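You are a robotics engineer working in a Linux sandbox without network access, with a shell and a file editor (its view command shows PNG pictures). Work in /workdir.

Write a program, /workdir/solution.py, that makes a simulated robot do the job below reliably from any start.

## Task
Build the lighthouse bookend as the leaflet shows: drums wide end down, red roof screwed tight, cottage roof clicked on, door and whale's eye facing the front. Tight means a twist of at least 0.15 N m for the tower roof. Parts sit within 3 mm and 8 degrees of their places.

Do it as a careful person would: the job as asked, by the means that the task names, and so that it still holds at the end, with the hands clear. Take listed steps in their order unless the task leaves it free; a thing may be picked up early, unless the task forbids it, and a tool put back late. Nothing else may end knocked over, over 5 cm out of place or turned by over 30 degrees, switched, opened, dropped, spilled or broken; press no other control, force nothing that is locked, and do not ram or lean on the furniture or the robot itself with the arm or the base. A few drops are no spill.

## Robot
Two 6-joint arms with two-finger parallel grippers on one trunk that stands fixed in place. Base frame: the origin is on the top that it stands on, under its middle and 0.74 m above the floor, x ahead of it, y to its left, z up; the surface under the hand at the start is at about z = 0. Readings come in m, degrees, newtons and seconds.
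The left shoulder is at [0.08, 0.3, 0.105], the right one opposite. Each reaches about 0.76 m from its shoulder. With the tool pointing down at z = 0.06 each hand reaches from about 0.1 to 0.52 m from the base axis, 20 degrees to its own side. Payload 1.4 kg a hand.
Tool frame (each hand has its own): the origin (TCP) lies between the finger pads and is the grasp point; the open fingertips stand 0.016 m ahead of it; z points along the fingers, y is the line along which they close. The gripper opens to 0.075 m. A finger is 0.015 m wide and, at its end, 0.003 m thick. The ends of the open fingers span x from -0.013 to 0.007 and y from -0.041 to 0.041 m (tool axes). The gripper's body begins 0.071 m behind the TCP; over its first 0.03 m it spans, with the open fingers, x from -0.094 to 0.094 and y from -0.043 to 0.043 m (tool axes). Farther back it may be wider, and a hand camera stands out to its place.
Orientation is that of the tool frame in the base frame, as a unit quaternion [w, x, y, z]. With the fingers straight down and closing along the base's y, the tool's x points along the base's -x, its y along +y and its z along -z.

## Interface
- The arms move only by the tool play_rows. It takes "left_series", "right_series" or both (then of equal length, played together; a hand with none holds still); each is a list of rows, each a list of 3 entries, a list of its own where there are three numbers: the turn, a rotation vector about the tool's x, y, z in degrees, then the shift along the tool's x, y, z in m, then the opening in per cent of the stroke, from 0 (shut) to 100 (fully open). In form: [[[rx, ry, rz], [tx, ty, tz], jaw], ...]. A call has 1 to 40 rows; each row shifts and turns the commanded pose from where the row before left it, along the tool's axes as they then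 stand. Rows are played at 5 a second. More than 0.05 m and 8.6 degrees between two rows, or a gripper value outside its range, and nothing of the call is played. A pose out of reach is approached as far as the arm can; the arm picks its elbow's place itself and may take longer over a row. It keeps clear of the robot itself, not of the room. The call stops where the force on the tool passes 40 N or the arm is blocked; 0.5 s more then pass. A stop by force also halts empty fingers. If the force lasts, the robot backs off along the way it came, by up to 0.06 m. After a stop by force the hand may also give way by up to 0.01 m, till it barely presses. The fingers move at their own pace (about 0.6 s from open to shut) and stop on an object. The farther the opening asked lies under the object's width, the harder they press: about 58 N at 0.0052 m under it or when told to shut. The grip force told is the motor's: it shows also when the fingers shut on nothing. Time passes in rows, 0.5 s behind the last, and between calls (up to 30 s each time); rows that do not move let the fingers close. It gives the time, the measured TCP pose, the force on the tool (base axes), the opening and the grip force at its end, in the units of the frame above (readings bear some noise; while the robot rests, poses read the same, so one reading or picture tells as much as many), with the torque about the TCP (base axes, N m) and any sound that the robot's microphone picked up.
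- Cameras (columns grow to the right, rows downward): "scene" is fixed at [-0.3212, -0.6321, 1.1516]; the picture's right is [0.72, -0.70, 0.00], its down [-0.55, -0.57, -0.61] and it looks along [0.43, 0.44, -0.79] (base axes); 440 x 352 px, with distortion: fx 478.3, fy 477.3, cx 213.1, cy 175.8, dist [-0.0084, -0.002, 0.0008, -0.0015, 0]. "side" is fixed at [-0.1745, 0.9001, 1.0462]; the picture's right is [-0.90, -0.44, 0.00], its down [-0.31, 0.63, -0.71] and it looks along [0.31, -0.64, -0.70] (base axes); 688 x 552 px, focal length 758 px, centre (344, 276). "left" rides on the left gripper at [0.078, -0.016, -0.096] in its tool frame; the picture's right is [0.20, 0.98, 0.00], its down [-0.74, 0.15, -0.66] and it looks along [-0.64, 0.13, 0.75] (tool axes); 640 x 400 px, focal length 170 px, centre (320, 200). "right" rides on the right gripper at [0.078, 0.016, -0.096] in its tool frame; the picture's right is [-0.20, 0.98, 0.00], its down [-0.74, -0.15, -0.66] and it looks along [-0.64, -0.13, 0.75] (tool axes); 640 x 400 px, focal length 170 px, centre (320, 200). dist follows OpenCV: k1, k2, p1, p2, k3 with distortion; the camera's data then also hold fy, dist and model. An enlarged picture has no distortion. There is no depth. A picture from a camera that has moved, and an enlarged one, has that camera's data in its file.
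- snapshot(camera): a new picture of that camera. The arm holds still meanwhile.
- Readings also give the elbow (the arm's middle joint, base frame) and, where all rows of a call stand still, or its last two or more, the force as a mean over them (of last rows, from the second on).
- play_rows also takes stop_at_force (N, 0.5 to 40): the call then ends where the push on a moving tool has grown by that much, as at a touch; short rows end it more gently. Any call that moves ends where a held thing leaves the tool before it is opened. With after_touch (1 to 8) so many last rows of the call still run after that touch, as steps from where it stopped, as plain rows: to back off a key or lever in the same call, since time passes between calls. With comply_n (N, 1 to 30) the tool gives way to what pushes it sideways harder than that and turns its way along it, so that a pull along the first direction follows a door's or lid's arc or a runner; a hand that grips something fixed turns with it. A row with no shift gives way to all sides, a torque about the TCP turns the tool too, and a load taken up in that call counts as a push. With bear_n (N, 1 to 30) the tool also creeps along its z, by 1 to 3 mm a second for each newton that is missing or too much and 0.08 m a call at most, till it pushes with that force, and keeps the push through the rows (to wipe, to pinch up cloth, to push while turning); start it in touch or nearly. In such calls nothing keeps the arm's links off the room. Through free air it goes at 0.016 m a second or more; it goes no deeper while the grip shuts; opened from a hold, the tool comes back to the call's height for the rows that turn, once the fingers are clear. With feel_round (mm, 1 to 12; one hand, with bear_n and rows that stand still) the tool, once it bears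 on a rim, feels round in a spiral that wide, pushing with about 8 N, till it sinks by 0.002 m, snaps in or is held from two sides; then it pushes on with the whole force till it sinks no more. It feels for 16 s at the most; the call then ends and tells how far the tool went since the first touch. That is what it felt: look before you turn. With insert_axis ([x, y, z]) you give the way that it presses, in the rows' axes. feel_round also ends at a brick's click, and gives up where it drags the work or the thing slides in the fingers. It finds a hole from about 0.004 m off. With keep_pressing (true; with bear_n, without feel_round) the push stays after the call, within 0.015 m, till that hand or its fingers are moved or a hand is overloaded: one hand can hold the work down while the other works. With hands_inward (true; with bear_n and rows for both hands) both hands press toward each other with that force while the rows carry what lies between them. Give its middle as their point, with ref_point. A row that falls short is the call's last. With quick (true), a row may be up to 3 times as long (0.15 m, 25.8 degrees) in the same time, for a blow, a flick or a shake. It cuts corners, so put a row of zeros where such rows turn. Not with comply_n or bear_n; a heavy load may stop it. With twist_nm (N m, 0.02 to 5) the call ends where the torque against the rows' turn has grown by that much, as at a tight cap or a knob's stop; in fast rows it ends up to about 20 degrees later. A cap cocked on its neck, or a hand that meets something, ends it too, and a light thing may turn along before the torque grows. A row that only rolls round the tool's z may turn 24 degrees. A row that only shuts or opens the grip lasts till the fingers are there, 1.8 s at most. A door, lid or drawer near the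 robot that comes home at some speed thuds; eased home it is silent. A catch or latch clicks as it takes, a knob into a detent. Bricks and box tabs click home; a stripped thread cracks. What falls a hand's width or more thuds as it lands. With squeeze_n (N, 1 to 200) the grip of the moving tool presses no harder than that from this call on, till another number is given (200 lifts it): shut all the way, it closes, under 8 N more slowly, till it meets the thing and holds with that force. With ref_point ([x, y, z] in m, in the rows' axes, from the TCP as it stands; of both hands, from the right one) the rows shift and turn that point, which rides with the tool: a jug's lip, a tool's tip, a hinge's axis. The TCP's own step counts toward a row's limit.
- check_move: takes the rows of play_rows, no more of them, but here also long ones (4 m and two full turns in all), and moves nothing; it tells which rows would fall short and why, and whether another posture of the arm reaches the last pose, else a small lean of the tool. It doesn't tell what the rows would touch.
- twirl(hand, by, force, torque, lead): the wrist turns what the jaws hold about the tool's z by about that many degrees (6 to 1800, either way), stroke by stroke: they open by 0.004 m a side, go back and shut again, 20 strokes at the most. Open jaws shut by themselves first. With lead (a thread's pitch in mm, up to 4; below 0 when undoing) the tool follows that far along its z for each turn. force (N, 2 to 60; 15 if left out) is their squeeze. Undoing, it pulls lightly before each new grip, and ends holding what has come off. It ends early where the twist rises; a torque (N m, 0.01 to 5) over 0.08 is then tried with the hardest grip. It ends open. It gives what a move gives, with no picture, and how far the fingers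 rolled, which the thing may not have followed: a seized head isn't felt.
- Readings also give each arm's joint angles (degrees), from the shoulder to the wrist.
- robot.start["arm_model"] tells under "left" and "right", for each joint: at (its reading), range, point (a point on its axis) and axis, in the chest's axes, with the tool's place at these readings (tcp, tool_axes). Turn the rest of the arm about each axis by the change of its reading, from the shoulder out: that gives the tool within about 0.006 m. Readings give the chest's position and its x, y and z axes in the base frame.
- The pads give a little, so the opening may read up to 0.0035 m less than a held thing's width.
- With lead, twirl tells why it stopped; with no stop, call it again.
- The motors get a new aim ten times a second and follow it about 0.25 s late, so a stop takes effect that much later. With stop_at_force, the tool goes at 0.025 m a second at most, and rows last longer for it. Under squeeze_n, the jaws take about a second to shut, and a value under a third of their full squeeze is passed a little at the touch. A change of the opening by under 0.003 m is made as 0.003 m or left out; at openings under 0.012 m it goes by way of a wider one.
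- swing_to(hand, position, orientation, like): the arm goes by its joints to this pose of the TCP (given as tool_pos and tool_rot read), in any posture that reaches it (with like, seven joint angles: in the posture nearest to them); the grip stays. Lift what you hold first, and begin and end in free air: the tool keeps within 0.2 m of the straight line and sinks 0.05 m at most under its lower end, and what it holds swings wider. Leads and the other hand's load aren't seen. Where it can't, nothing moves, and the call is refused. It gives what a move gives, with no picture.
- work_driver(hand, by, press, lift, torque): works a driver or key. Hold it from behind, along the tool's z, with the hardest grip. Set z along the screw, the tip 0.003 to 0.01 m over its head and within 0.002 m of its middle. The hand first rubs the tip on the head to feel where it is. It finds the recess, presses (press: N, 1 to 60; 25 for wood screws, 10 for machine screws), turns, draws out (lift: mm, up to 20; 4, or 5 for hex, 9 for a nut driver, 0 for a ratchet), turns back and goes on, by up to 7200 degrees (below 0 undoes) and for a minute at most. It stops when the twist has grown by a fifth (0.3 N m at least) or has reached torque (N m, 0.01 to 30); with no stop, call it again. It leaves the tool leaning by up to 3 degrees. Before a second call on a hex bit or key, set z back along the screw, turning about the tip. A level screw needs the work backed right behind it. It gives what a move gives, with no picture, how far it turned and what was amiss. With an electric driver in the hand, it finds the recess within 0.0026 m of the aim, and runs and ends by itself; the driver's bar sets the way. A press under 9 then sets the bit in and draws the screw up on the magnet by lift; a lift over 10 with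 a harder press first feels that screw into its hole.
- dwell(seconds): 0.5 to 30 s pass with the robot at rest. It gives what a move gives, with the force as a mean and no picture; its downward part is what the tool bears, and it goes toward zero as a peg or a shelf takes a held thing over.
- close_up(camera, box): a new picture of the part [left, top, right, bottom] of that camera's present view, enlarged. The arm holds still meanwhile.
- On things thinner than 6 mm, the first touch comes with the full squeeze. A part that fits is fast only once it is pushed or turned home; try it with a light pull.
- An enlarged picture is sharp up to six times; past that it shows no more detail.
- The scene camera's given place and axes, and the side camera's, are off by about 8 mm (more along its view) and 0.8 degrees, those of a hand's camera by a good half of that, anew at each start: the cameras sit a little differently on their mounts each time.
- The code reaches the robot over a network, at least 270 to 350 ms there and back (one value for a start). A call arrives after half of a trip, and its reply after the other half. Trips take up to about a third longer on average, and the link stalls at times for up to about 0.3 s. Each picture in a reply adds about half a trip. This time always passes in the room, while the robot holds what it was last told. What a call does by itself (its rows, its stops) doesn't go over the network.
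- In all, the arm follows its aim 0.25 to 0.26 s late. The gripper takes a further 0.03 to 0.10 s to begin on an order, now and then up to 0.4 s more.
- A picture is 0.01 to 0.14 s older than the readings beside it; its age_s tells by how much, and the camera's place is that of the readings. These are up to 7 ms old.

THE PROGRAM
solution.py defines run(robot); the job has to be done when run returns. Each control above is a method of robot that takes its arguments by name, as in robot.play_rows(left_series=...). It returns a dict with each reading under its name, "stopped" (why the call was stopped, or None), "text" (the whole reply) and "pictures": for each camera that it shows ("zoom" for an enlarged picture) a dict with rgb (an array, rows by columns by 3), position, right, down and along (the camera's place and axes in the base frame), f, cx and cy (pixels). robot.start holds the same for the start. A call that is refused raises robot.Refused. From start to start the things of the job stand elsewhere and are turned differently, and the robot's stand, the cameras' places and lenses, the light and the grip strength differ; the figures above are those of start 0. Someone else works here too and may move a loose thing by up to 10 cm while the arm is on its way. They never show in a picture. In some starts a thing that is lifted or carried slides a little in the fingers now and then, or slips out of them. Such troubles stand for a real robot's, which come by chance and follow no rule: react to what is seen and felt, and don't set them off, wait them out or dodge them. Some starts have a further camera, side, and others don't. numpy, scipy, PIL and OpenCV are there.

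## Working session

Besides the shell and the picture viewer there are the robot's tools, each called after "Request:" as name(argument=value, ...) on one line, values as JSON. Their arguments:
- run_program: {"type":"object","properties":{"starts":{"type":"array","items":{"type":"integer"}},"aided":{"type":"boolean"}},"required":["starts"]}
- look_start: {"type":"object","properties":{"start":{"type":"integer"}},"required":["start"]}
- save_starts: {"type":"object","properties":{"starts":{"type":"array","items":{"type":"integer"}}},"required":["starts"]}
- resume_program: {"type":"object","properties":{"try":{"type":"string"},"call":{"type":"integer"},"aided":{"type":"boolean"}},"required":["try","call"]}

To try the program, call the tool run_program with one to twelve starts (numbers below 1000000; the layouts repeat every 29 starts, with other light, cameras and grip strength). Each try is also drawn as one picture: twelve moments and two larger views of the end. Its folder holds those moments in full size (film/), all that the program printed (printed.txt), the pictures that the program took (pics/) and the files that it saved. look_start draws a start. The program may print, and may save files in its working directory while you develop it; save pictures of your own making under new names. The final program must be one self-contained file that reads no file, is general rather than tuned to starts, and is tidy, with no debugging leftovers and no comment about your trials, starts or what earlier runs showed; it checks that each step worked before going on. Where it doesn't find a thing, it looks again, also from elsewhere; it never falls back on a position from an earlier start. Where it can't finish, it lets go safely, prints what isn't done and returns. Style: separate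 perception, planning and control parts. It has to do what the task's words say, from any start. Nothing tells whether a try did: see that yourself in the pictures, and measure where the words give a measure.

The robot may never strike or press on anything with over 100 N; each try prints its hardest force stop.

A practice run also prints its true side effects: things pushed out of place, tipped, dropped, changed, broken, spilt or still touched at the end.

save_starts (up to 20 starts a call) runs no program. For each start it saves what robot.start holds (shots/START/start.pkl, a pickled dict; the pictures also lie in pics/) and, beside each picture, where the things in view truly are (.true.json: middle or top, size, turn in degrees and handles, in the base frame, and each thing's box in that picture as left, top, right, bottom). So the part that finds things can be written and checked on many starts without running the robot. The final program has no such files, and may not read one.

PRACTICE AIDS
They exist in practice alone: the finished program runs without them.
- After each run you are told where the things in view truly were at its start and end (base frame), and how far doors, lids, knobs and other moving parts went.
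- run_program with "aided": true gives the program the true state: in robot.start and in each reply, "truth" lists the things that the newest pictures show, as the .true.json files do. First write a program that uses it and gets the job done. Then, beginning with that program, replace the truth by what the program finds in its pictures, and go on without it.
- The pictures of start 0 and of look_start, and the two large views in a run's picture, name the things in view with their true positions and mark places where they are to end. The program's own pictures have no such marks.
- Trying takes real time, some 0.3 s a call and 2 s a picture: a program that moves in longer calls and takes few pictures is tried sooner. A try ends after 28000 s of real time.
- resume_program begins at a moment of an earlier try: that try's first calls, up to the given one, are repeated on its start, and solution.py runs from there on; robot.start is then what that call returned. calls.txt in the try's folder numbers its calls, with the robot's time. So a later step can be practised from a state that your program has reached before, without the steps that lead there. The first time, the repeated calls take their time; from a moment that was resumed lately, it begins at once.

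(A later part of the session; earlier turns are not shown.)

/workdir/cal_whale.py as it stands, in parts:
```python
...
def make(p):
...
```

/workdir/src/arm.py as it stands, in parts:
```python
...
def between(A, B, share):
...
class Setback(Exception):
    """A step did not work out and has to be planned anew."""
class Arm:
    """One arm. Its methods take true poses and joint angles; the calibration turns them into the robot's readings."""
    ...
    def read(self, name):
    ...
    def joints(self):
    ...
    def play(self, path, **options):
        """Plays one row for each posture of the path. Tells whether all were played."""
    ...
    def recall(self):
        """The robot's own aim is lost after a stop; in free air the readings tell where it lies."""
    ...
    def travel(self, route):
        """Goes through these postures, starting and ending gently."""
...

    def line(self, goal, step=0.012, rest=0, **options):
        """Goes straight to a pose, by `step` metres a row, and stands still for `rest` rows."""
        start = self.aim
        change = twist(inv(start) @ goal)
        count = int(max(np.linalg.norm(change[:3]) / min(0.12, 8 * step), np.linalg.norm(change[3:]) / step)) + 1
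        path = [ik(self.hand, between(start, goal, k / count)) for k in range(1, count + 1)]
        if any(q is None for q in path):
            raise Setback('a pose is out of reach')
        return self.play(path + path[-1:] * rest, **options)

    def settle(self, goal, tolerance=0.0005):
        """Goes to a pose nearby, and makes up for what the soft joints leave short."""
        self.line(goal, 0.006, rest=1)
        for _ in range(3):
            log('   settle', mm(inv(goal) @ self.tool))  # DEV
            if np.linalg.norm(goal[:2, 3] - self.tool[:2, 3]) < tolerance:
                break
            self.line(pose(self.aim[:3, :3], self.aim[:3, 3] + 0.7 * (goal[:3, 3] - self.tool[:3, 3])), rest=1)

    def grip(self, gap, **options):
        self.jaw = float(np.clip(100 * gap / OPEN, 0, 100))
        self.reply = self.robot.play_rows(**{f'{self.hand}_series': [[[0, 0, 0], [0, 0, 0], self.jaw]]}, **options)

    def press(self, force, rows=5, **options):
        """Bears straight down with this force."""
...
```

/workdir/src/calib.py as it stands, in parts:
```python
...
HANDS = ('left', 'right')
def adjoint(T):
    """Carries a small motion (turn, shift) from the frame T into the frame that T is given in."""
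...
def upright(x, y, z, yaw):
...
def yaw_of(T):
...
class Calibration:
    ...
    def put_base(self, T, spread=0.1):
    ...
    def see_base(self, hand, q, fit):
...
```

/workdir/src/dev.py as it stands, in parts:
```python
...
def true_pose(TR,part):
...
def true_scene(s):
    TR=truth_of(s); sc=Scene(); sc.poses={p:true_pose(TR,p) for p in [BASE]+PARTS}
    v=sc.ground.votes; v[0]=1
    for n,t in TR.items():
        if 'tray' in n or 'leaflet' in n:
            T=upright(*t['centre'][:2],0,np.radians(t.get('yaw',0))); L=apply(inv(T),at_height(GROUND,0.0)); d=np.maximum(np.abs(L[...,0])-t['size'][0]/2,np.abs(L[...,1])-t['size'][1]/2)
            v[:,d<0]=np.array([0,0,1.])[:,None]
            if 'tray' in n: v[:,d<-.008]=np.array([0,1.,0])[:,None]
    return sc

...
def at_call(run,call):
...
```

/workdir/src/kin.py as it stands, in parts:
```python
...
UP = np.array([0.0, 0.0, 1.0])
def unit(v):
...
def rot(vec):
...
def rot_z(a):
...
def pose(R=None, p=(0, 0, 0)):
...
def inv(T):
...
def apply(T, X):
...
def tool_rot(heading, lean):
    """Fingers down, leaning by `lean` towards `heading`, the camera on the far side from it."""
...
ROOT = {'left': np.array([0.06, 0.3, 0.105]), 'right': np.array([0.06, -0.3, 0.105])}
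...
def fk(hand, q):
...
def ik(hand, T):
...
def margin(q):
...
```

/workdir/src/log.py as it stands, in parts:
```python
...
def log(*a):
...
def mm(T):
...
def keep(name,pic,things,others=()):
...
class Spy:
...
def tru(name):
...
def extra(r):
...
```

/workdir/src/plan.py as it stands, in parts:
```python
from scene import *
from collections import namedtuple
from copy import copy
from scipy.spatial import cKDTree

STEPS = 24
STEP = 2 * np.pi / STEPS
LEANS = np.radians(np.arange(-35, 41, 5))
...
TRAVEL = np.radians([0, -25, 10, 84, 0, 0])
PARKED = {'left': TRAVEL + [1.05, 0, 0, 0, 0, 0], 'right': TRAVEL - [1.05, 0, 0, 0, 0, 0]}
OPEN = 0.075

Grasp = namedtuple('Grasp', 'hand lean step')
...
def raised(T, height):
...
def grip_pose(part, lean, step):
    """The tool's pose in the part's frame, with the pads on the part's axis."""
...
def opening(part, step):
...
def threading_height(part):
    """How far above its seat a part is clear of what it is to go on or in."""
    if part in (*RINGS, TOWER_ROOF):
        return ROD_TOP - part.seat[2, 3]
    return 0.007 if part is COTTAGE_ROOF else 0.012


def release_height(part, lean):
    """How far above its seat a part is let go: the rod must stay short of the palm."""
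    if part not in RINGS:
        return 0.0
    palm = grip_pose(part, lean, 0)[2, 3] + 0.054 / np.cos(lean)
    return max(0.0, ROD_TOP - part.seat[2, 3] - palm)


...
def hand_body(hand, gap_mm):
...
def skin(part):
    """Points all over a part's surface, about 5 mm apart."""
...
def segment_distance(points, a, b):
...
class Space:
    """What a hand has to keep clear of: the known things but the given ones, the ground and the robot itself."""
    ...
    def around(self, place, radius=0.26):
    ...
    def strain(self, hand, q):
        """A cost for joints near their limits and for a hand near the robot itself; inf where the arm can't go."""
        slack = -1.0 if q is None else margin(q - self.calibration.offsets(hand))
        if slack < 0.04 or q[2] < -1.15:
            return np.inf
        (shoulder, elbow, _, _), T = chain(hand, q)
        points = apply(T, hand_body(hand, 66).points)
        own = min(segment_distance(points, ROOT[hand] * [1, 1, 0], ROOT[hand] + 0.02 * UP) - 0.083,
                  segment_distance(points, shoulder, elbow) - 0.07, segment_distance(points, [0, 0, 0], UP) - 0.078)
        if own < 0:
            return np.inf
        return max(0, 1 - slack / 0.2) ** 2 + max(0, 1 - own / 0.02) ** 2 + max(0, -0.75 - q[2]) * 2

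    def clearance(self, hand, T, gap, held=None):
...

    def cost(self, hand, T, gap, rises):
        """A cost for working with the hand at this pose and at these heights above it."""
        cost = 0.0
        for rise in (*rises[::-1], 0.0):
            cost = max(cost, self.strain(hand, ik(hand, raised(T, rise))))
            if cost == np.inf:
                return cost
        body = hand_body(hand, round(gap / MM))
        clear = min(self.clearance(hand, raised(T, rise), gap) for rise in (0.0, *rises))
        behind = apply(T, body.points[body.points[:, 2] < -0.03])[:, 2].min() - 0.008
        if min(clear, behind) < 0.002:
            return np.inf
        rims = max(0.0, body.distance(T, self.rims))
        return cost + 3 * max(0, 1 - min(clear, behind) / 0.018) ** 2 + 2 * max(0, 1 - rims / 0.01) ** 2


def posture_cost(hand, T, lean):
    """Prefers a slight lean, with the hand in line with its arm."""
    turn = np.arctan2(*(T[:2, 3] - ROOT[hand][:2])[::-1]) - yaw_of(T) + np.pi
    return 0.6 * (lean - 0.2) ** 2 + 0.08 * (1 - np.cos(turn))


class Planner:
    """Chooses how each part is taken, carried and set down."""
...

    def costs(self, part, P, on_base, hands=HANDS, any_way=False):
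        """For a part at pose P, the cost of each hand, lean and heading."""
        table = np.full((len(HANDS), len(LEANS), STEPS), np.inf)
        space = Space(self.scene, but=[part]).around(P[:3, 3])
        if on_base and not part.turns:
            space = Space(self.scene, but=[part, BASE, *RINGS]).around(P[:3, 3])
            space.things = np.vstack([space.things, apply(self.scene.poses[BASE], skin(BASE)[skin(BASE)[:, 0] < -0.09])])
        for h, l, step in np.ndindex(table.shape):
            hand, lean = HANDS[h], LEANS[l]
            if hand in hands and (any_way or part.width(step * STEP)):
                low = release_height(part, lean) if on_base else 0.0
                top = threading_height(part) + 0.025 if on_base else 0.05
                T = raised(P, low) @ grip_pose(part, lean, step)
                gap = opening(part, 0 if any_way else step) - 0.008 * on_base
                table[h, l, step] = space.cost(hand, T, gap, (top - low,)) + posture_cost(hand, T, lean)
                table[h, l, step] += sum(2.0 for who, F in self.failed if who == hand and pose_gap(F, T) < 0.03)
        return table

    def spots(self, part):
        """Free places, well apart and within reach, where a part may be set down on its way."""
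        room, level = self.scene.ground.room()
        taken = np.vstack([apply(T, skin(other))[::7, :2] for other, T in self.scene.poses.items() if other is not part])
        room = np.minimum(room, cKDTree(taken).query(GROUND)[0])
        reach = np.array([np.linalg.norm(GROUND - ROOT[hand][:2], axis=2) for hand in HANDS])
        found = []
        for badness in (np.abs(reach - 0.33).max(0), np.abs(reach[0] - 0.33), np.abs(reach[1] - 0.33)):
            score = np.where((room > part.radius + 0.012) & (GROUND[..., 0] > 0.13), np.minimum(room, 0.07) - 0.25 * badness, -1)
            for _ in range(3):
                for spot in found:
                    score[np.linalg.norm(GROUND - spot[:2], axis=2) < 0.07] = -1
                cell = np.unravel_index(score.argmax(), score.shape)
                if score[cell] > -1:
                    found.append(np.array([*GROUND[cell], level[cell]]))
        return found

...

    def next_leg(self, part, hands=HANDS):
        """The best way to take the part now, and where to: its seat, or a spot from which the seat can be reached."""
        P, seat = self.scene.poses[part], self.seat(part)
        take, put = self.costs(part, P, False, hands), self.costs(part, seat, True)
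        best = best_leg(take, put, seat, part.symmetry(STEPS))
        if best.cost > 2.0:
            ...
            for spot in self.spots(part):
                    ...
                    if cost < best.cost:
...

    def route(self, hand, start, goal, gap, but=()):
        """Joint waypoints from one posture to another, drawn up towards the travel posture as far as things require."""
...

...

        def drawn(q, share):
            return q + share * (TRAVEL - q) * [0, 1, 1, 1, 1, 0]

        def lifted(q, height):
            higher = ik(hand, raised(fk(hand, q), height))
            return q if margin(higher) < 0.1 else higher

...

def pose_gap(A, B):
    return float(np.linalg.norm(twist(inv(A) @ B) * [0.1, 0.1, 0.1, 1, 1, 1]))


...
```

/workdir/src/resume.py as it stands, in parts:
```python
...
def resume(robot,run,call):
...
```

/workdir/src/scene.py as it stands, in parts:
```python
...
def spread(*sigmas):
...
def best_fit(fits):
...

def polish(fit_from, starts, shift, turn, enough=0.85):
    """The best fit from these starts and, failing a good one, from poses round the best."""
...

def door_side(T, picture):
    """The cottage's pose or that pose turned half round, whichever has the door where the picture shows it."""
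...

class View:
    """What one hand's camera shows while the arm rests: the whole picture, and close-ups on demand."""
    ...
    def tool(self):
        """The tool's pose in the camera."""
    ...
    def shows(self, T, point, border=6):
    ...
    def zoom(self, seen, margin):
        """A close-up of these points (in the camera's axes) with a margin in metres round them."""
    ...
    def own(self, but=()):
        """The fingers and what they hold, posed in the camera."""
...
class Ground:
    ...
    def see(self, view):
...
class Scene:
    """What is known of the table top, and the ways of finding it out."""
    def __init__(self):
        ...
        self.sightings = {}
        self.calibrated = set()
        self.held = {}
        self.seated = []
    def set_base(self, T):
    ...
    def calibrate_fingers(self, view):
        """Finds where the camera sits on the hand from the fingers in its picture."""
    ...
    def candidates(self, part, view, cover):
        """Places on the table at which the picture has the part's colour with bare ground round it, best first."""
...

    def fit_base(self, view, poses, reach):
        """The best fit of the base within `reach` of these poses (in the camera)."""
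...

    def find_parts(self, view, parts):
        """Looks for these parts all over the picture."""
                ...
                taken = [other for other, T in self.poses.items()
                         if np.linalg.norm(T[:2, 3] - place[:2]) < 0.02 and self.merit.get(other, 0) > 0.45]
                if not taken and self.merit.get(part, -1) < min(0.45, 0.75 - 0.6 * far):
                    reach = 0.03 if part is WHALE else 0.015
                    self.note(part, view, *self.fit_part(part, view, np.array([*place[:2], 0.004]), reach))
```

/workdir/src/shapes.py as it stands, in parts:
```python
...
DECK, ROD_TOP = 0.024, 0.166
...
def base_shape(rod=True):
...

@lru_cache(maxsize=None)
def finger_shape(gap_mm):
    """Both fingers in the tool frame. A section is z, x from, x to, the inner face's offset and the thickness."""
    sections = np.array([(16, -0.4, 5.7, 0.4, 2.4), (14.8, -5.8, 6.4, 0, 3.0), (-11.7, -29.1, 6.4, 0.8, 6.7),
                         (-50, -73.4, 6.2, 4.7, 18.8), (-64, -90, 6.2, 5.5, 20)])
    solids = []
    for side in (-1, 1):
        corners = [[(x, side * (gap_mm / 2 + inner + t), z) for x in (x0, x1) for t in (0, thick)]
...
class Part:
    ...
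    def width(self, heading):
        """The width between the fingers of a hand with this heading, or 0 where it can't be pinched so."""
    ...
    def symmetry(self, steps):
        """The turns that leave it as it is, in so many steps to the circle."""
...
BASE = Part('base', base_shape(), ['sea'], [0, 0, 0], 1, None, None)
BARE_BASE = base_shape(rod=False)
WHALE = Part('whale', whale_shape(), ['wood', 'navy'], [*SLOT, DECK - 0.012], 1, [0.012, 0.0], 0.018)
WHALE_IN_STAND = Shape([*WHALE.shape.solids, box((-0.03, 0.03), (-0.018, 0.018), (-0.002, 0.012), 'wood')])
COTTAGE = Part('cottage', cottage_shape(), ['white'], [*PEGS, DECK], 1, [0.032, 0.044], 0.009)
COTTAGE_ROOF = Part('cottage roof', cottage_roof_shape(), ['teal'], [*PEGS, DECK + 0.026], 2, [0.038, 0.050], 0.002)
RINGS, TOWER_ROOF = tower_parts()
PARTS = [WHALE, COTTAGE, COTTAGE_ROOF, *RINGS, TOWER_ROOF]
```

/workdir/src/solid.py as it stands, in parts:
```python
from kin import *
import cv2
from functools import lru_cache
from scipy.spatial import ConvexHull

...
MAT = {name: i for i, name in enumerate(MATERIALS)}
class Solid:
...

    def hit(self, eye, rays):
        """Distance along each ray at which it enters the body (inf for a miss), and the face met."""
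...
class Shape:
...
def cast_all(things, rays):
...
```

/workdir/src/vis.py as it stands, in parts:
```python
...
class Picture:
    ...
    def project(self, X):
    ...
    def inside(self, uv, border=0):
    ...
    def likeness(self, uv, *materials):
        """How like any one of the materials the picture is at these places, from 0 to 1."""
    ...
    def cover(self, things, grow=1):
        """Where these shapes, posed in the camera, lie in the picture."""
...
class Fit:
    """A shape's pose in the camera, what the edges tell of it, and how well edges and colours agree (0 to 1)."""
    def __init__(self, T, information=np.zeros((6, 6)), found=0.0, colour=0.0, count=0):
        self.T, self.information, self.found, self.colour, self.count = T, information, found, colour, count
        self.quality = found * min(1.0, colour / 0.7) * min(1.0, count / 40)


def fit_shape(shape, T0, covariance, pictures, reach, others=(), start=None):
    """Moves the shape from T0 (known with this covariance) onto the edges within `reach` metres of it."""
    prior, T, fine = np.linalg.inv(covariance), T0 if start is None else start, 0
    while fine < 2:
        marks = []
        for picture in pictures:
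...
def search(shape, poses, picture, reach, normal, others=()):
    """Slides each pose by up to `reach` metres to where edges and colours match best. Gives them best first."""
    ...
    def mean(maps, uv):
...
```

```bash
cd /workdir
python - <<'E'
s=open('src/solid.py').read()
s=s.replace('''    def hit(self, eye, rays):''','''    def shifted(self, by):
        moved = copy(self)
        moved.points, moved.centre = self.points + by, self.centre + by
        moved.planes = np.column_stack([self.planes[:, :3], self.planes[:, 3] - self.planes[:, :3] @ by])
        moved.edges = self.edges + np.concatenate([by, by, np.zeros(7)])
        return moved

    def hit(self, eye, rays):''').replace("import cv2\n","import cv2\nfrom copy import copy\n")
open('src/solid.py','w').write(s)
s=open('src/shapes.py').read()
s=s.replace("BARE_BASE = base_shape(rod=False)\n","")
s+='''

@lru_cache(maxsize=None)
def built_shape(seated, rod=True):
    """The base with these parts on it."""
    return Shape(base_shape(rod).solids + [solid.shifted(part.seat[:3, 3]) for part in seated for solid in part.shape.solids])
'''
open('src/shapes.py','w').write(s)

s=open('src/scene.py').read()
a=s.index("def door_side("); b=s.index("class View:")
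s=s[:a]+'''def door_side(T, picture, others):
    """The cottage's pose or that pose turned half round, whichever has the door where the picture shows it.

    Gives None where the picture shows neither long wall well enough to tell."""
    facing = T if inv(T)[1, 3] < 0 else T @ pose(rot_z(np.pi))
    marks = apply(facing, [(x, -0.016, z) for x in (-0.013, -0.002, 0.002, 0.013) for z in (0.013, 0.017)])
    uv = picture.project(marks)
    shown = picture.inside(uv) & (cast_all(others, unit(marks))[0] > np.linalg.norm(marks, axis=1))
    if shown.sum() < 4 or unit(marks.mean(0)) @ facing[:3, 1] < 0.17:
        return None
    white = picture.likeness(uv[shown], MAT['white']).mean()
    return facing if white < 0.3 else facing @ pose(rot_z(np.pi)) if white > 0.6 else None


'''+s[b:]
a=s.index("    def fit_base(self"); b=s.index("    def find_parts(self")
s=s[:a]+'''    def fit_base(self, view, poses, reach, detail):
        """The best fit of the base, with what is built on it, within `reach` of these poses (in the camera)."""
        shape, rodless = built_shape(tuple(self.seated)), built_shape(tuple(self.seated), rod=False)
        others, doubt = view.others(but=[BASE, *self.seated]), self.calibration.doubt(view.hand, view.q)
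        if reach > 0.02:
            poses = search(shape, poses, view.wide, reach, inv(view.camera)[:3, 2], view.own())[:3]
        pictures = [view.zoom(apply(T, BASE.shape.points), 0.02) for T in poses[:1]]

        def fit_from(T):
            carry = adjoint(inv(T))
            covariance = carry @ doubt @ carry.T + spread(0, 0, 6 * reach, reach, reach, 0)
            rough = fit_shape(rodless, T, covariance, pictures, min(reach, 0.016), others, finish=0.003).T
            return fit_shape(shape, T, covariance, pictures + detail, 0.003, others, start=rough)

        return polish(fit_from, poses, 0.009, 0.0, 0.78)

    def find_base(self, view, detail=()):
        """Looks for the base near its last place and, failing that, all over the picture. `detail` are close-ups."""
        back, calibration = inv(view.camera), self.calibration
        fit = Fit(np.eye(4))
        if BASE in self.poses:
            for reach in (0.008, 0.04):
                if fit.quality < 0.7:
                    fit = best_fit([fit, self.fit_base(view, [back @ self.poses[BASE]], reach, list(detail))])
        if fit.quality < 0.7:
            for place in self.candidates(BASE, view, view.wide.cover(view.own()))[:2]:
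                poses = [back @ upright(*place[:2], 0, yaw) for yaw in np.arange(30) * np.pi / 15]
                fit = best_fit([fit, self.fit_base(view, poses, 0.07, [])])
        world = view.camera @ fit.T
        view.basefit = fit  # DEV
        if fit.quality < 0.62 or fit.count < 80 or world[2, 2] < 0.98 or abs(world[2, 3]) > 0.06:
            return None
        if BASE not in self.poses or not calibration.see_base(view.hand, view.q, fit):
            if fit.quality < 0.72:
                return None
            log('  base put anew', BASE in self.poses and mm(inv(self.poses[BASE]) @ world))  # DEV
            calibration.put_base(world)
            calibration.see_base(view.hand, view.q, fit)
        self.calibrated.add(view.hand)
        self.set_base(calibration.base())
        for part in self.sightings:
            self.poses[part] = self.place_of(part)
        return fit

    def fit_part(self, part, view, place, reach, yaws=None):
        """Fits a part that stands upright within `reach` of a place."""
        back, others = inv(view.camera), view.others(but=[part], near=place)
        if yaws is None or not part.turns:
            yaws = np.arange(24 // part.turns if part.turns else 1) * np.pi / 12
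        poses = [back @ upright(*place, a) for a in yaws]
        picture = view.zoom(apply(poses[0], part.shape.points), reach + 0.005 * bool(part.turns))
        covariance = spread(0.03, 0.03, 0.3 if part.turns else 0.001, 0.02, 0.02, 0.015)

        def fit_from(T):
            fit = fit_shape(part.shape, T, covariance, [picture], 0.005, others)
            world = view.camera @ fit.T
            standing = abs(world[2, 3] - place[2]) < 0.007 + 0.04 * view.camera[2, 3] and world[2, 2] > 0.98
            return fit if standing else Fit(T)

        shapes = [part.shape, WHALE_IN_STAND] if part is WHALE else [part.shape]
        starts = [T for shape in shapes for T in search(shape, poses, picture, reach, back[:3, 2], others)[:3]]
        near = np.linalg.norm(poses[0][:3, 3]) < 0.25
        fit = polish(fit_from, starts, 0.005 * near, 0.12 * bool(part.turns))
        if part is COTTAGE and fit.quality:
            turned = door_side(fit.T, picture, others)
            fit = fit_shape(part.shape, fit.T if turned is None else turned, covariance, [picture], 0.001, others)
            fit.sure = turned is not None
        keep('look ' + part.name, picture, [(part.shape, fit.T), (view.fingers, view.tool)]) if near else 0  # DEV
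        return fit

    def note(self, part, view, fit):
        """Takes a sighting as the part's place, in the old one's stead."""
        T, world = fit.T, view.camera @ fit.T
        if part in self.poses and (part.turns == 2 or not fit.sure):
            change = inv(self.poses[part]) @ world
            T = T @ pose(rot_z(np.pi)) if change[0, 0] < 0 else T
            fit.sure |= part not in self.unsure and np.linalg.norm(change[:2, 3]) < 0.03 and abs(change[0, 0]) > 0.95
        self.unsure = self.unsure - {part} if fit.sure else self.unsure | {part}
        self.sightings[part], self.merit[part] = (view.hand, view.q, T), merit_of(fit)
        self.poses[part] = self.place_of(part)

    def offer(self, part, view, fit):
        """Notes a sighting unless a better one is known for that part or for that spot."""
        place = (view.camera @ fit.T)[:2, 3]
        rivals = [other for other in self.sightings if other is not part and np.linalg.norm(self.poses[other][:2, 3] - place) < 0.02]
        if fit.quality >= 0.5 and all(self.merit.get(other, -1) < merit_of(fit) for other in [part, *rivals]):
            for other in rivals:
                self.forget(other)
            self.note(part, view, fit)

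    def place_of(self, part):
        """Where a sighting puts the part. From afar its size tells the distance less well than the table's plane."""
        hand, q, T = self.sightings[part]
        camera = self.calibration.camera(hand, q)
        eye, middle = camera[:3, 3], apply(camera @ T, part.middle)
        if np.linalg.norm(T[:3, 3]) > 0.25:
            middle = eye + (middle - eye) * (eye[2] - 0.004 - part.middle[2]) / (eye[2] - middle[2])
        return upright(*(middle - part.middle), yaw_of(camera @ T) if part.turns else 0.0)

    def forget(self, part):
        for record in (self.poses, self.merit, self.sightings):
            record.pop(part, None)

    def find_again(self, part, view, reach):
        """Looks closely for a part where it was last seen. Tells whether it is there."""
        P = self.poses[part]
        fit = self.fit_part(part, view, P[:3, 3], reach, yaw_of(P) + np.array([0, -0.25, 0.25]))
        if fit.quality < 0.75 and part.turns:
            fit = best_fit([fit, self.fit_part(part, view, P[:3, 3], reach)])
        log('  look', part.name, fit.quality, fit.sure, mm(inv(P) @ view.camera @ fit.T), tru(part.name))  # DEV
        if fit.quality > 0.6:
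            self.note(part, view, fit)
        return fit.quality > 0.6

    def fit_near(self, part, view, T):
        """Fits a part that lies about at T in the camera, in any way. Gives the fit and the close-up."""
        picture, others = view.zoom(apply(T, part.shape.points), 0.014), view.others(but=[part])
        covariance = spread(0.08, 0.08, 0.08 if part.turns else 0.001, 0.005, 0.005, 0.005)

        def fit_from(start):
            return fit_shape(part.shape, T, covariance, [picture], 0.004, others, start=start)

        fit = fit_from(T)
        if fit.quality < 0.75:
            poses = [T @ pose(None, part.middle) @ pose(rot(T[:3, :3].T @ view.tool[:3, 1] * angle)) @ pose(None, -part.middle)
                     for angle in (0, -0.2, 0.2, -0.4, 0.4)]
            fit = polish(fit_from, [fit.T, *search(part.shape, poses, picture, 0.012, unit(T[:3, 3]), others)[:3]], 0.003, 0.0, 0.75)
        keep('near ' + part.name, picture, [(part.shape, fit.T), (view.fingers, view.tool)])  # DEV
        log('  near', part.name, fit.quality, fit.colour, mm(inv(T) @ fit.T))  # DEV
        return fit, picture

    def see_held(self, view):
        """Measures how the part lies in the fingers. Gives the close-up, or None where it doesn't show the part."""
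        part, grasp = self.held[view.hand]
        fit, picture = self.fit_near(part, view, view.tool @ grasp)
        if fit.quality < 0.5:
            return None
        self.held[view.hand] = (part, inv(view.tool) @ fit.T)
        return picture

'''+s[b:]
s=s.replace("self.note(part, view, *self.fit_part(part, view, np.array([*place[:2], 0.004]), reach))","self.offer(part, view, self.fit_part(part, view, np.array([*place[:2], 0.004]), reach))")
s=s.replace('''def polish(''','''def merit_of(fit):
    """How much a sighting is worth: near ones count for more, and ones that tell which way round the part is."""
    return fit.quality - 0.6 * np.linalg.norm(fit.T[:3, 3]) - 0.3 * (not fit.sure)


def polish(''')
s=s.replace("        self.calibrated = set()\n","        self.unsure = set()\n        self.calibrated = set()\n")
s=s.replace("self.merit.get(other, 0) > 0.45]","self.merit.get(other, 0) > 0.45]")
open('src/scene.py','w').write(s)

s=open('src/vis.py').read()
s=s.replace("others=(), start=None):","others=(), start=None, finish=0.0):").replace("    while fine < 2:\n","    while fine < 2 and reach >= finish:\n")
s=s.replace("        self.quality = found","        self.sure = True\n        self.quality = found")
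open('src/vis.py','w').write(s)

s=open('src/plan.py').read()
s=s.replace("from copy import copy\n","")
s=s.replace('''        own = min(segment_distance(points, ROOT[hand] * [1, 1, 0], ROOT[hand] + 0.02 * UP) - 0.083,
''','''        own = min(*[segment_distance(points, root * [1, 1, 0], root + 0.02 * UP) - 0.083 for root in ROOT.values()],
''')
s=s.replace("return 0.007 if part is COTTAGE_ROOF else 0.012","return {WHALE: 0.012, COTTAGE: 0.011, COTTAGE_ROOF: 0.0065}[part]")
a=s.index("    def costs(self"); b=s.index("    def spots(self")
s=s[:a]+'''    def space_at(self, part, P, on_base):
        """The things round a part at pose P. On the rod, the rod and the tower belong to the work."""
        if not on_base or part.turns:
            return Space(self.scene, but=[part]).around(P[:3, 3])
        space = Space(self.scene, but=[part, BASE, *RINGS]).around(P[:3, 3])
        space.things = np.vstack([space.things, apply(self.scene.poses[BASE], skin(BASE)[skin(BASE)[:, 0] < -0.09])])
        return space

    def cost(self, space, hand, part, T, gap, on_base):
        """The cost of taking or setting down a part with the tool at T."""
        low = release_height(part, T) if on_base else 0.0
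        top = threading_height(part) + HOVER if on_base else LIFT
        return (space.cost(hand, raised(T, low), gap - 0.008 * on_base, top - low) + posture_cost(hand, T)
                + sum(2.0 for who, F in self.failed if who == hand and pose_gap(F, T) < 0.03))

    def costs(self, part, P, on_base, any_way=False):
        """For a part at pose P, the cost of each hand, lean and heading."""
        table, space = np.full((len(HANDS), len(LEANS), STEPS), np.inf), self.space_at(part, P, on_base)
        for h, l, step in np.ndindex(table.shape):
            if HANDS[h] in self.scene.calibrated and (any_way or part.width(step * STEP)):
                gap = opening(part, 0 if any_way else step)
                table[h, l, step] = self.cost(space, HANDS[h], part, P @ grip_pose(part, LEANS[l], step), gap, on_base)
        return table

    def best_turn(self, hand, P, gap, on_base, any_way=False):
        """The cheapest way round to set the held part down at P: its cost and the part's pose."""
        part, grasp = self.scene.held[hand]
        space = self.space_at(part, P, on_base)
        goals = [P @ pose(rot_z(step * STEP)) for step in (range(STEPS) if any_way else part.symmetry(STEPS))]
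        return min(((self.cost(space, hand, part, goal @ inv(grasp), gap, on_base), goal) for goal in goals), key=itemgetter(0))

'''+s[b:]
s=s.replace("def next_leg(self, part, hands=HANDS):","def next_leg(self, part):").replace("self.costs(part, P, False, hands)","self.costs(part, P, False)")
s=s.replace('''def release_height(part, lean):
    """How far above its seat a part is let go: the rod must stay short of the palm."""
    if part not in RINGS:
        return 0.0
    palm = grip_pose(part, lean, 0)[2, 3] + 0.054 / np.cos(lean)
    return max(0.0, ROD_TOP - part.seat[2, 3] - palm)
''','''def release_height(part, T):
    """How far above its seat a part is let go, which the tool at T would seat: the rod must stay short of the palm."""
    return max(0.0, ROD_TOP - T[2, 3] - 0.054 / max(-T[2, 2], 0.5)) if part in RINGS else 0.0
''')
s=s.replace('''    def cost(self, hand, T, gap, rises):
        """A cost for working with the hand at this pose and at these heights above it."""
        cost = 0.0
        for rise in (*rises[::-1], 0.0):
            cost = max(cost, self.strain(hand, ik(hand, raised(T, rise))))
''','''    def cost(self, hand, T, gap, rise):
        """A cost for working with the hand at this pose and up to `rise` above it."""
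        cost = 0.0
        for height in (rise, 0.0):
            cost = max(cost, self.strain(hand, ik(hand, raised(T, height))))
''').replace("clear = min(self.clearance(hand, raised(T, rise), gap) for rise in (0.0, *rises))","clear = min(self.clearance(hand, raised(T, height), gap) for height in (0.0, rise / 2, rise))")
s=s.replace("def posture_cost(hand, T, lean):","def posture_cost(hand, T):").replace("return 0.6 * (lean - 0.2) ** 2","return 0.6 * (-T[2, 0] - 0.2) ** 2")
s=s.replace("OPEN = 0.075\n","OPEN, LIFT, HOVER = 0.075, 0.05, 0.025\n").replace("from collections import namedtuple\n","from collections import namedtuple\nfrom operator import itemgetter\n")
s=s.replace('''        def drawn(q, share):
            return q + share * (TRAVEL - q) * [0, 1, 1, 1, 1, 0]

''','')
s=s.replace('''def pose_gap(''','''def drawn(q, share):
    """A posture drawn up by this share towards the travel posture."""
    return q + share * (TRAVEL - q) * [0, 1, 1, 1, 1, 0]


def pose_gap(''')
s=s.replace('''    def route(self, hand''','''    def overlook(self, hand, q):
        """A posture on the way to q in which the hand is still higher than all on the table."""
        for share in np.linspace(0, 1, 11):
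            if apply(fk(hand, drawn(q, share)), hand_body(hand, 66).points)[:, 2].min() > ROD_TOP + 0.04:
                break
        return drawn(q, share)

    def vantages(self, place):
        """Hands and postures that show a place from near by and from several sides, the easiest first."""
        space, found = Space(self.scene), []
        for hand, step in product(self.scene.calibrated, range(0, STEPS, 3)):
            poses = [pose(tool_rot(step * STEP, lean), place + rot_z(step * STEP) @ [0.02, 0, height])
                     for lean in (0.0, 0.25, 0.5) for height in (0.1, 0.19)]
            found.append(min(((space.cost(hand, T, OPEN, 0.01) + posture_cost(hand, T) + T[2, 3], hand, ik(hand, T))
                              for T in poses), key=itemgetter(0)))
        return [(hand, q) for cost, hand, q in sorted(found, key=itemgetter(0)) if cost < 1.0]

    def stroke(self, P):
        """The best hand and lean for screwing the roof at P, with the widest sweep of headings that it can make."""
        table = self.costs(TOWER_ROOF, P, True)
        options = []
        for h, l, first in np.ndindex(table.shape):
            for count in range(2, 11):
                worst = table[h, l, np.arange(first, first + count + 1) % STEPS].max()
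                options.append((worst + 6 / count, Grasp(HANDS[h], LEANS[l], first + count), count * STEP))
        return min(options, key=itemgetter(0))

    def route(self, hand''').replace("from operator","from itertools import product\nfrom operator")
open('src/plan.py','w').write(s)

s=open('src/arm.py').read()
a=s.index("    def settle("); b=s.index("    def grip(")
s=s[:a]+'''    def settle(self, goal, tolerance):
        """Goes to a pose nearby, and makes up for what the soft joints leave short. Gives what is still missing."""
        self.line(goal, 0.006, rest=1)
        for _ in range(3):
            short = goal[:3, 3] - self.tool[:3, 3]
            if not tolerance < np.linalg.norm(short) < 0.008:
                break
            self.line(pose(self.aim[:3, :3], self.aim[:3, 3] + 0.6 * short), rest=1)
        return float(np.linalg.norm(goal[:3, 3] - self.tool[:3, 3]))

    def swivel(self, axis, angle, step, **options):
        """Turns the hand about the upright line through a point, by `step` radians a row."""
        start, count = self.aim, int(abs(angle) / step) + 1
        turns = [pose(None, axis) @ pose(rot_z(angle * k / count)) @ pose(None, -axis) for k in range(1, count + 1)]
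        return self.trace([turn @ start for turn in turns], **options)

'''+s[b:]
s=s.replace('''        path = [ik(self.hand, between(start, goal, k / count)) for k in range(1, count + 1)]
        if any(q is None for q in path):
            raise Setback('a pose is out of reach')
        return self.play(path + path[-1:] * rest, **options)
''','''        return self.trace([between(start, goal, k / count) for k in range(1, count + 1)] + [goal] * rest, **options)
''').replace('''    def line(self''','''    def trace(self, poses, **options):
        path = [ik(self.hand, T) for T in poses]
        if any(margin(q) < -0.1 for q in path):
            raise Setback('a pose is out of reach')
        return self.play(path, **options)

    def line(self''')
open('src/arm.py','w').write(s)
E
cat > src/job.py <<'E'
from arm import *

SURVEY = [(-50, 0), (-35, -90), (0, 0), (35, 90), (55, 0)]
SQUEEZE = 30


class Job:
    """Takes the steps of the leaflet one by one, and checks each."""

    def __init__(self, robot):
        self.robot = robot
        self.scene = Scene()
        self.planner = Planner(self.scene)
        self.arms = {hand: Arm(robot, hand, self.scene) for hand in HANDS}
        self.mounted = set()
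        self.tight = False

    # Getting about

    def go(self, arm, goal, but=()):
        """Takes the hand to a posture by a clear route; the other arm makes room first."""
        for other in self.arms.values():
            if other is not arm and np.abs(other.joints - PARKED[other.hand]).max() > 0.2:
                other.travel(self.planner.route(other.hand, other.joints, PARKED[other.hand], other.gap)[1:])
        arm.travel(self.planner.route(arm.hand, arm.joints, goal, arm.gap, but)[1:])

    def approach(self, arm, T):
        """Goes to a pose. Near the base it first looks from above whether the base is still where it was."""
        goal, before = ik(arm.hand, T), self.scene.poses[BASE]
        above = self.planner.overlook(arm.hand, goal)
        if np.linalg.norm(T[:2, 3] - before[:2, 3]) < 0.3 and T[2, 3] < ROD_TOP:
            self.go(arm, above)
            view = arm.view()
            if view.shows(inv(view.camera) @ before, DECK * UP):
                self.scene.find_base(view)
            if pose_gap(before, self.scene.poses[BASE]) > 0.015:
                return False
        self.go(arm, goal)
        return True

    # Looking

    def look_round(self, arm):
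        """Looks for the base and all loose parts from where the hand is. Tells whether it could."""
        scene, view = self.scene, arm.view()
        if arm.hand not in self.mounted and scene.calibrate_fingers(view):
            self.mounted.add(arm.hand)
        fit = scene.find_base(view)
        log('survey', arm.hand, arm.hand in self.mounted, fit and fit.quality, np.degrees(arm.offsets))  # DEV
        if arm.hand in scene.calibrated:
            held = [part for part, _ in scene.held.values()]
            scene.find_parts(view, [part for part in PARTS if part not in scene.seated + held])
            scene.ground.see(view)
        return arm.hand in scene.calibrated

    def survey(self):
        """Raises both hands and looks all over the table with each."""
        for arm in self.arms.values():
            heading = arm.joints[0]
            arm.line(pose(tool_rot(heading, 0.5), arm.tool[:3, 3] + rot_z(heading) @ [-0.03, 0, 0.12]), 0.02)
            arm.travel([PARKED[arm.hand]])
        for arm in self.arms.values():
            postures = survey_postures(arm.hand, SURVEY)
            spare = survey_postures(arm.hand, [(-75, 45), (-75, -45), (-25, 45), (-25, -45), (15, -45)])
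            while postures:
                arm.travel([postures[0]])
                if self.look_round(arm):
                    postures.pop(0)
                elif spare:
                    postures = postures[1:2] + [spare.pop(0)] + postures[2:] + postures[:1]
                else:
                    break
            arm.travel([PARKED[arm.hand]])
        log('found', np.array([self.scene.merit.get(p, 0) for p in PARTS]), len(self.scene.unsure))  # DEV

    def hunt(self, part, place=None):
        """Looks for a part or the base from more and more places, until it is found."""
        scene = self.scene
        near = [] if place is None else self.planner.vantages(place)[:4]
        for hand, q in near + [(hand, q) for hand in HANDS for q in survey_postures(hand, SURVEY)]:
            if self.arms[hand].gap < 0.06 and hand not in scene.held:
                self.arms[hand].jaw = 100.0
            self.go(self.arms[hand], q)
            self.look_round(self.arms[hand])
            if part in scene.poses and part not in scene.unsure:
                return
        raise Setback(f'the {part.name} is nowhere to be seen')

    def measure(self, arm, part, turn):
        """Looks at the held part and the base in one picture. Gives the tool's pose that seats it, and how far off it is."""
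        scene, view = self.scene, arm.view()
        picture = scene.see_held(view)
        if picture is None:
            raise Setback(f'the {part.name} is not seen in the fingers')
        fit = scene.find_base(view, [picture])
        keep('base', view.last, [(built_shape(tuple(scene.seated)), view.basefit.T)], view.own())  # DEV
        if fit is None:
            log('  no base', view.basefit.quality)  # DEV
            raise Setback('the base is not in sight')
        seat, grasp = view.camera @ fit.T @ part.seat, scene.held[arm.hand][1]
        miss = inv(seat) @ view.camera @ view.tool @ grasp
        turn = pose(rot_z(turn if part.turns else yaw_of(miss)))
        log('  aim', fit.quality, mm(miss @ inv(turn)), 'entry %.0f' % (threading_height(part) * 1e3), tru('base'), tru(part.name))  # DEV
        return seat @ turn @ inv(grasp), miss @ inv(turn)

    # Taking and setting down

    def hold_on(self, arm, part):
        if arm.gap < 0.6 * min(width for width in part.widths if width):
            raise Setback(f'the {part.name} has slipped from the fingers')

    def come_over(self, part):
        """Brings a hand over the part and has a close look; plans anew where the part is not as it was. Gives the leg."""
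        scene = self.scene
        for _ in range(6):
            if part not in scene.poses or part in scene.unsure:
                self.hunt(part, scene.poses[part][:3, 3] if part in scene.poses else None)
            before, leg = scene.poses[part], self.planner.next_leg(part)
            if leg is None:
                raise Setback(f'the {part.name} cannot be reached')
            arm, grip = self.arms[leg.grasp.hand], grip_pose(part, *leg.grasp[1:])
            log('PICK', part.name, leg.grasp.hand, round(np.degrees(leg.grasp.lean)), leg.grasp.step, leg.cost)  # DEV
            self.attempt = (arm.hand, before @ grip)
            arm.jaw = 100 * opening(part, leg.grasp.step) / OPEN
            if not self.approach(arm, raised(before @ grip, LIFT)):
                continue
            view = arm.view()
            if not scene.find_again(part, view, 0.035):
                scene.forget(part)
                scene.find_parts(view, [part])
                if part not in scene.poses:
                    self.hunt(part, before[:3, 3])
                continue
            scene.ground.see(view)
            T, gap = scene.poses[part] @ grip, opening(part, leg.grasp.step)
            cost = self.planner.cost(self.planner.space_at(part, scene.poses[part], False), arm.hand, part, T, gap, False)
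            if part not in scene.unsure and pose_gap(before, scene.poses[part]) < 0.04 and cost < leg.cost + 0.7:
                return leg
        raise Setback(f'no hand gets over the {part.name}')

    def take(self, part, grasp):
        """Grips the part under the hand and lifts it."""
        scene, arm, grip = self.scene, self.arms[grasp.hand], grip_pose(part, *grasp[1:])
        clear = part.height - part.tips + 0.006
        for _ in range(3):
            before = scene.poses[part]
            arm.line(raised(before @ grip, clear), rest=1)
            if not scene.find_again(part, arm.view(), 0.008):
                raise Setback(f'the {part.name} is no longer under the hand')
            if pose_gap(raised(scene.poses[part] @ grip, clear), arm.tool) < 0.006:
                break
        goal = scene.poses[part] @ grip
        arm.line(raised(goal, clear - 0.002))
        short = arm.settle(goal, 0.0013)
        log('  at part', short * 1e3, mm(inv(goal) @ arm.tool), np.array(arm.read('ft_force')))  # DEV
        if short > 0.006:
            raise Setback(f'the fingers do not get down beside the {part.name}')
        arm.grip(0, squeeze_n=SQUEEZE)
        log('  gripped', arm.gap * 1e3, arm.read('gripper_force'), mm(inv(goal) @ arm.tool))  # DEV
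        if abs(arm.gap + 0.001 - part.width(grasp.step * STEP)) > 0.004:
            raise Setback(f'the fingers did not close on the {part.name} as they should')
        scene.held[arm.hand] = (part, inv(arm.tool) @ scene.poses[part])
        scene.forget(part)
        arm.line(raised(goal, LIFT), 0.008)
        self.hold_on(arm, part)
        if scene.see_held(arm.view()) is None:
            raise Setback(f'the {part.name} is not seen in the fingers')

    def let_go(self, arm, rise):
        """Opens the fingers a little and draws the hand straight up."""
        arm.grip(arm.gap + 0.011)
        self.scene.held.pop(arm.hand, None)
        arm.line(raised(arm.aim, rise), 0.008)
        arm.recall()

    def set_down(self, arm, part, goal):
        """Stands the held part on the table."""
        scene = self.scene
        for _ in range(3):
            if self.approach(arm, raised(goal @ inv(scene.held[arm.hand][1]), LIFT)):
                break
        self.hold_on(arm, part)
        scene.see_held(arm.view())
        T = goal @ inv(scene.held[arm.hand][1])
        arm.line(raised(T, 0.015), 0.008)
        arm.press(3)
        place = arm.tool @ scene.held[arm.hand][1]
        log('  set down', mm(inv(goal) @ place))  # DEV
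        self.let_go(arm, LIFT)
        scene.poses[part] = upright(*place[:3, 3], yaw_of(place) if part.turns else 0.0)
        scene.find_again(part, arm.view(), 0.015)

    # Building

    def come_to_seat(self, arm, part):
        """Brings the held part over its seat. Gives how it is turned there, or None where this grip won't do."""
        scene, entry = self.scene, threading_height(part)
        for _ in range(4):
            before, seat = scene.poses[BASE], self.planner.seat(part)
            cost, goal = self.planner.best_turn(arm.hand, seat, arm.gap + 0.019, True)
            log('PUT', cost)  # DEV
            if cost > 6:
                return None
            self.attempt = (arm.hand, goal @ inv(scene.held[arm.hand][1]))
            if self.approach(arm, raised(self.attempt[1], entry + HOVER)):
                self.hold_on(arm, part)
                turn = yaw_of(inv(seat) @ goal)
                aim, _ = self.measure(arm, part, turn)
                if pose_gap(before, scene.poses[BASE]) < 0.02 and pose_gap(aim, self.attempt[1]) < 0.025:
                    return turn, aim
        raise Setback('the base does not stay in its place')

    def insert(self, arm, part, turn, aim):
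        """Lowers the held part onto its seat; where it bears on a rim, lifts it, mends the aim and tries again."""
        entry, offset = threading_height(part), np.zeros(3)
        arm.line(raised(aim, entry + 0.008), 0.006, rest=1)
        for attempt in range(9):
            aim, miss = self.measure(arm, part, turn)
            aligned = np.linalg.norm(miss[:2, 3] - offset[:2]) < 0.0009 and pose_gap(pose(miss[:3, :3]), np.eye(4)) < 0.004
            if attempt and (miss[2, 3] < entry - 0.0025 or aligned):
                if self.push_home(arm, part, turn, aim, miss):
                    return
                offset = 0.0008 * rot_z(2.4 * attempt)[:, 0]
            aim[:2, 3] += (arm.aim[:3, 3] - arm.tool[:3, 3] + self.scene.poses[BASE][:3, :3] @ offset)[:2]
            arm.line(raised(arm.aim, aim[2, 3] + entry + 0.007 - arm.aim[2, 3]), 0.006)
            arm.line(raised(aim, entry + 0.007), 0.004)
            arm.line(raised(aim, entry - 0.006), 0.003, rest=1)
            self.hold_on(arm, part)
        raise Setback(f'the {part.name} does not go onto its seat')

    def push_home(self, arm, part, turn, aim, miss):
        """Takes a part that has found its seat the rest of the way. Tells whether it went."""
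        entry = threading_height(part)
        if part.turns:
            arm.grip(0, squeeze_n=200)
            for force in (16, 24, 31) if part is COTTAGE_ROOF else (8, 18):
                arm.press(force)
                clicked = bool(arm.reply.get('heard'))
                arm.press(1, rows=3)
                _, miss = self.measure(arm, part, turn)
                if miss[2, 3] < (0.002 if clicked else 0.0012):
                    return True
                if np.linalg.norm(miss[:2, 3]) > 0.0015:
                    break
            return False
        if miss[2, 3] > entry - 0.0025:
            arm.line(raised(arm.aim, -0.005), 0.003, rest=1)
            aim, miss = self.measure(arm, part, turn)
            if miss[2, 3] > entry - 0.0025:
                return False
        if part in RINGS:
            arm.line(raised(aim, release_height(part, aim)), 0.005, rest=1)
        return True

    def confirm(self, arm, part):
        """Checks that a part that was let go sits on its seat."""
        scene, view = self.scene, arm.view()
        base = scene.find_base(view)
        seat = (base.T if base else inv(view.camera) @ scene.poses[BASE]) @ part.seat
        turns = [pose(rot_z(np.pi))] if part is COTTAGE_ROOF else []
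        fit, _ = scene.fit_near(part, view, seat)
        off = inv(seat) @ fit.T
        log('  CONFIRM', base and base.quality, fit.quality, mm(off), tru(part.name))  # DEV
        scene.seated.append(part)
        scene.set_base(scene.poses[BASE])

    def build_in(self, part):
        """One go at getting a part onto its seat, or onto a spot from which that can be done."""
        leg = self.come_over(part)
        arm = self.arms[leg.grasp.hand]
        self.take(part, leg.grasp)
        if np.linalg.norm(leg.goal[:3, 3] - self.planner.seat(part)[:3, 3]) > 0.03:
            return self.set_down(arm, part, leg.goal)
        plan = self.come_to_seat(arm, part)
        if plan is None:
            raise Setback(f'the {part.name} cannot be put in place with this grip')
        self.insert(arm, part, *plan)
        if part is TOWER_ROOF:
            self.start_thread(arm)
        self.let_go(arm, 0.03)
        self.confirm(arm, part)
        if part in RINGS:
            arm.line(raised(arm.aim, max(0.0, ROD_TOP + 0.025 - arm.aim[2, 3])))

    def start_thread(self, arm):
        pass

    def tighten(self):
        """Screws the roof down stroke by stroke, till it takes the twist twice with the roof on the lantern."""
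        scene, part = self.scene, TOWER_ROOF
        cost, grasp, sweep = self.planner.stroke(self.planner.seat(part))
        log('SCREW', cost, grasp, np.degrees(sweep))  # DEV
        arm, grip = self.arms[grasp.hand], grip_pose(part, *grasp[1:])
        arm.jaw = 100 * opening(part, 0) / OPEN
        self.go(arm, ik(arm.hand, raised(self.planner.seat(part) @ grip, 0.04)))
        stops = 0
        for stroke in range(int(6 * 2 * np.pi / sweep)):
            view = arm.view()
            base = scene.find_base(view)
            seat = (base.T if base else inv(view.camera) @ scene.poses[BASE]) @ part.seat
            fit, _ = scene.fit_near(part, view, seat @ pose(None, 0.002 * UP))
            log('  roof', mm(inv(seat) @ fit.T), tru(part.name))  # DEV
            axis = (view.camera @ fit.T)[:3, 3]
            goal = upright(*axis, yaw_of(self.planner.seat(part))) @ grip
            if stroke == 0:
                arm.line(raised(goal, 0.03))
            arm.settle(goal, 0.0012)
            arm.grip(0, squeeze_n=40)
            start = arm.aim
            arm.line(raised(start, -0.002))
            free = arm.swivel(axis, -sweep, 0.09, twist_nm=0.2)
            turned = yaw_of(start @ inv(arm.aim)) % (2 * np.pi)
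            log('  stroke', free, np.degrees(turned), np.array(arm.read('torque')), extra(arm.reply))  # DEV
            arm.grip(0.046)
            stops = 0 if free else stops + 1
            if stops == 2:
                self.tight = True
                break
            arm.swivel(axis, turned, 0.13)
        arm.line(raised(arm.aim, 0.04))

    def run(self):
        self.survey()
        for part in PARTS:
            while part not in self.scene.seated:
                self.build_in(part)
        self.tighten()
        for arm in self.arms.values():
            self.go(arm, PARKED[arm.hand])


def run(robot):
    robot = Spy(robot)  # DEV
    try:
        Job(robot).run()
    except Setback as why:
        print(why)
        log('SETBACK', why)  # DEV
E
python - <<'E'
s=open('/workdir/src/plan.py').read()
s=s.replace('''def drawn(''','''def survey_postures(hand, turns):
    """Travel postures for these azimuths and rolls of the left arm (degrees), mirrored for the right one."""
    return [TRAVEL + np.radians([azimuth, 0, 0, 0, 0, roll]) * (1 if hand == 'left' else -1) for azimuth, roll in turns]


def drawn(''')
open('/workdir/src/plan.py','w').write(s)
s=open('/workdir/src/dev.py').read()
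s=s.replace("sc.poses={p:true_pose(TR,p) for p in [BASE]+PARTS}","sc.poses={p:true_pose(TR,p) for p in [BASE]+PARTS}; sc.calibrated=set(HANDS)")
open('/workdir/src/dev.py','w').write(s)
E
cat > solution.py <<'E'
import sys; sys.path.insert(0,'/workdir/src')
from job import *
E
python -c "import solution"; python t_plan.py 0 27; python t_survey.py 32 34
```

```text
0 5s R10(1.5) R10(1.1) R10(0.9) L-15(4.5)>R20(0.1) L35(0.2) L35(0.2) R25(0.1) L35(0.2) L35(0.2) L35(0.2) L35(0.2)
27 11s R25(5.0)>L-25(3.7) L-25(2.2) L-30(2.6) L20(0.1) L25(0.1) L25(0.1) L25(0.1) L25(0.1) L20(0.1) L25(0.1) L20(0.1)
32 11s 52 2 [[0.02, -0.21], [0.01, -0.21]] - 0.88 0.78 0.87 0.79 0.84 0.81 0.75 - 0.71 - 0.79
     21/3°(0.00) 12/3°(0.56) 9/3°(0.76) 9/6°(0.70) 19(0.54) 38(0.55) 33(0.60) 29(0.66) 37(0.51) 43(0.50) 33(0.59) 37(0.62)
34 11s 63 2 [[0.06, -0.31], [0.03, -0.26]] - - 0.91 0.75 - 0.77 0.87 0.79 0.87 0.72 - 0.84
     4/-1°(0.00) 5/-1°(0.76) 3/-1°(0.45) 12/-1°(0.51) 3(0.59) 12(0.63) 11(0.62) 8(0.69) 9(0.68) 9(0.60) 10(0.66) 12(0.64)
```

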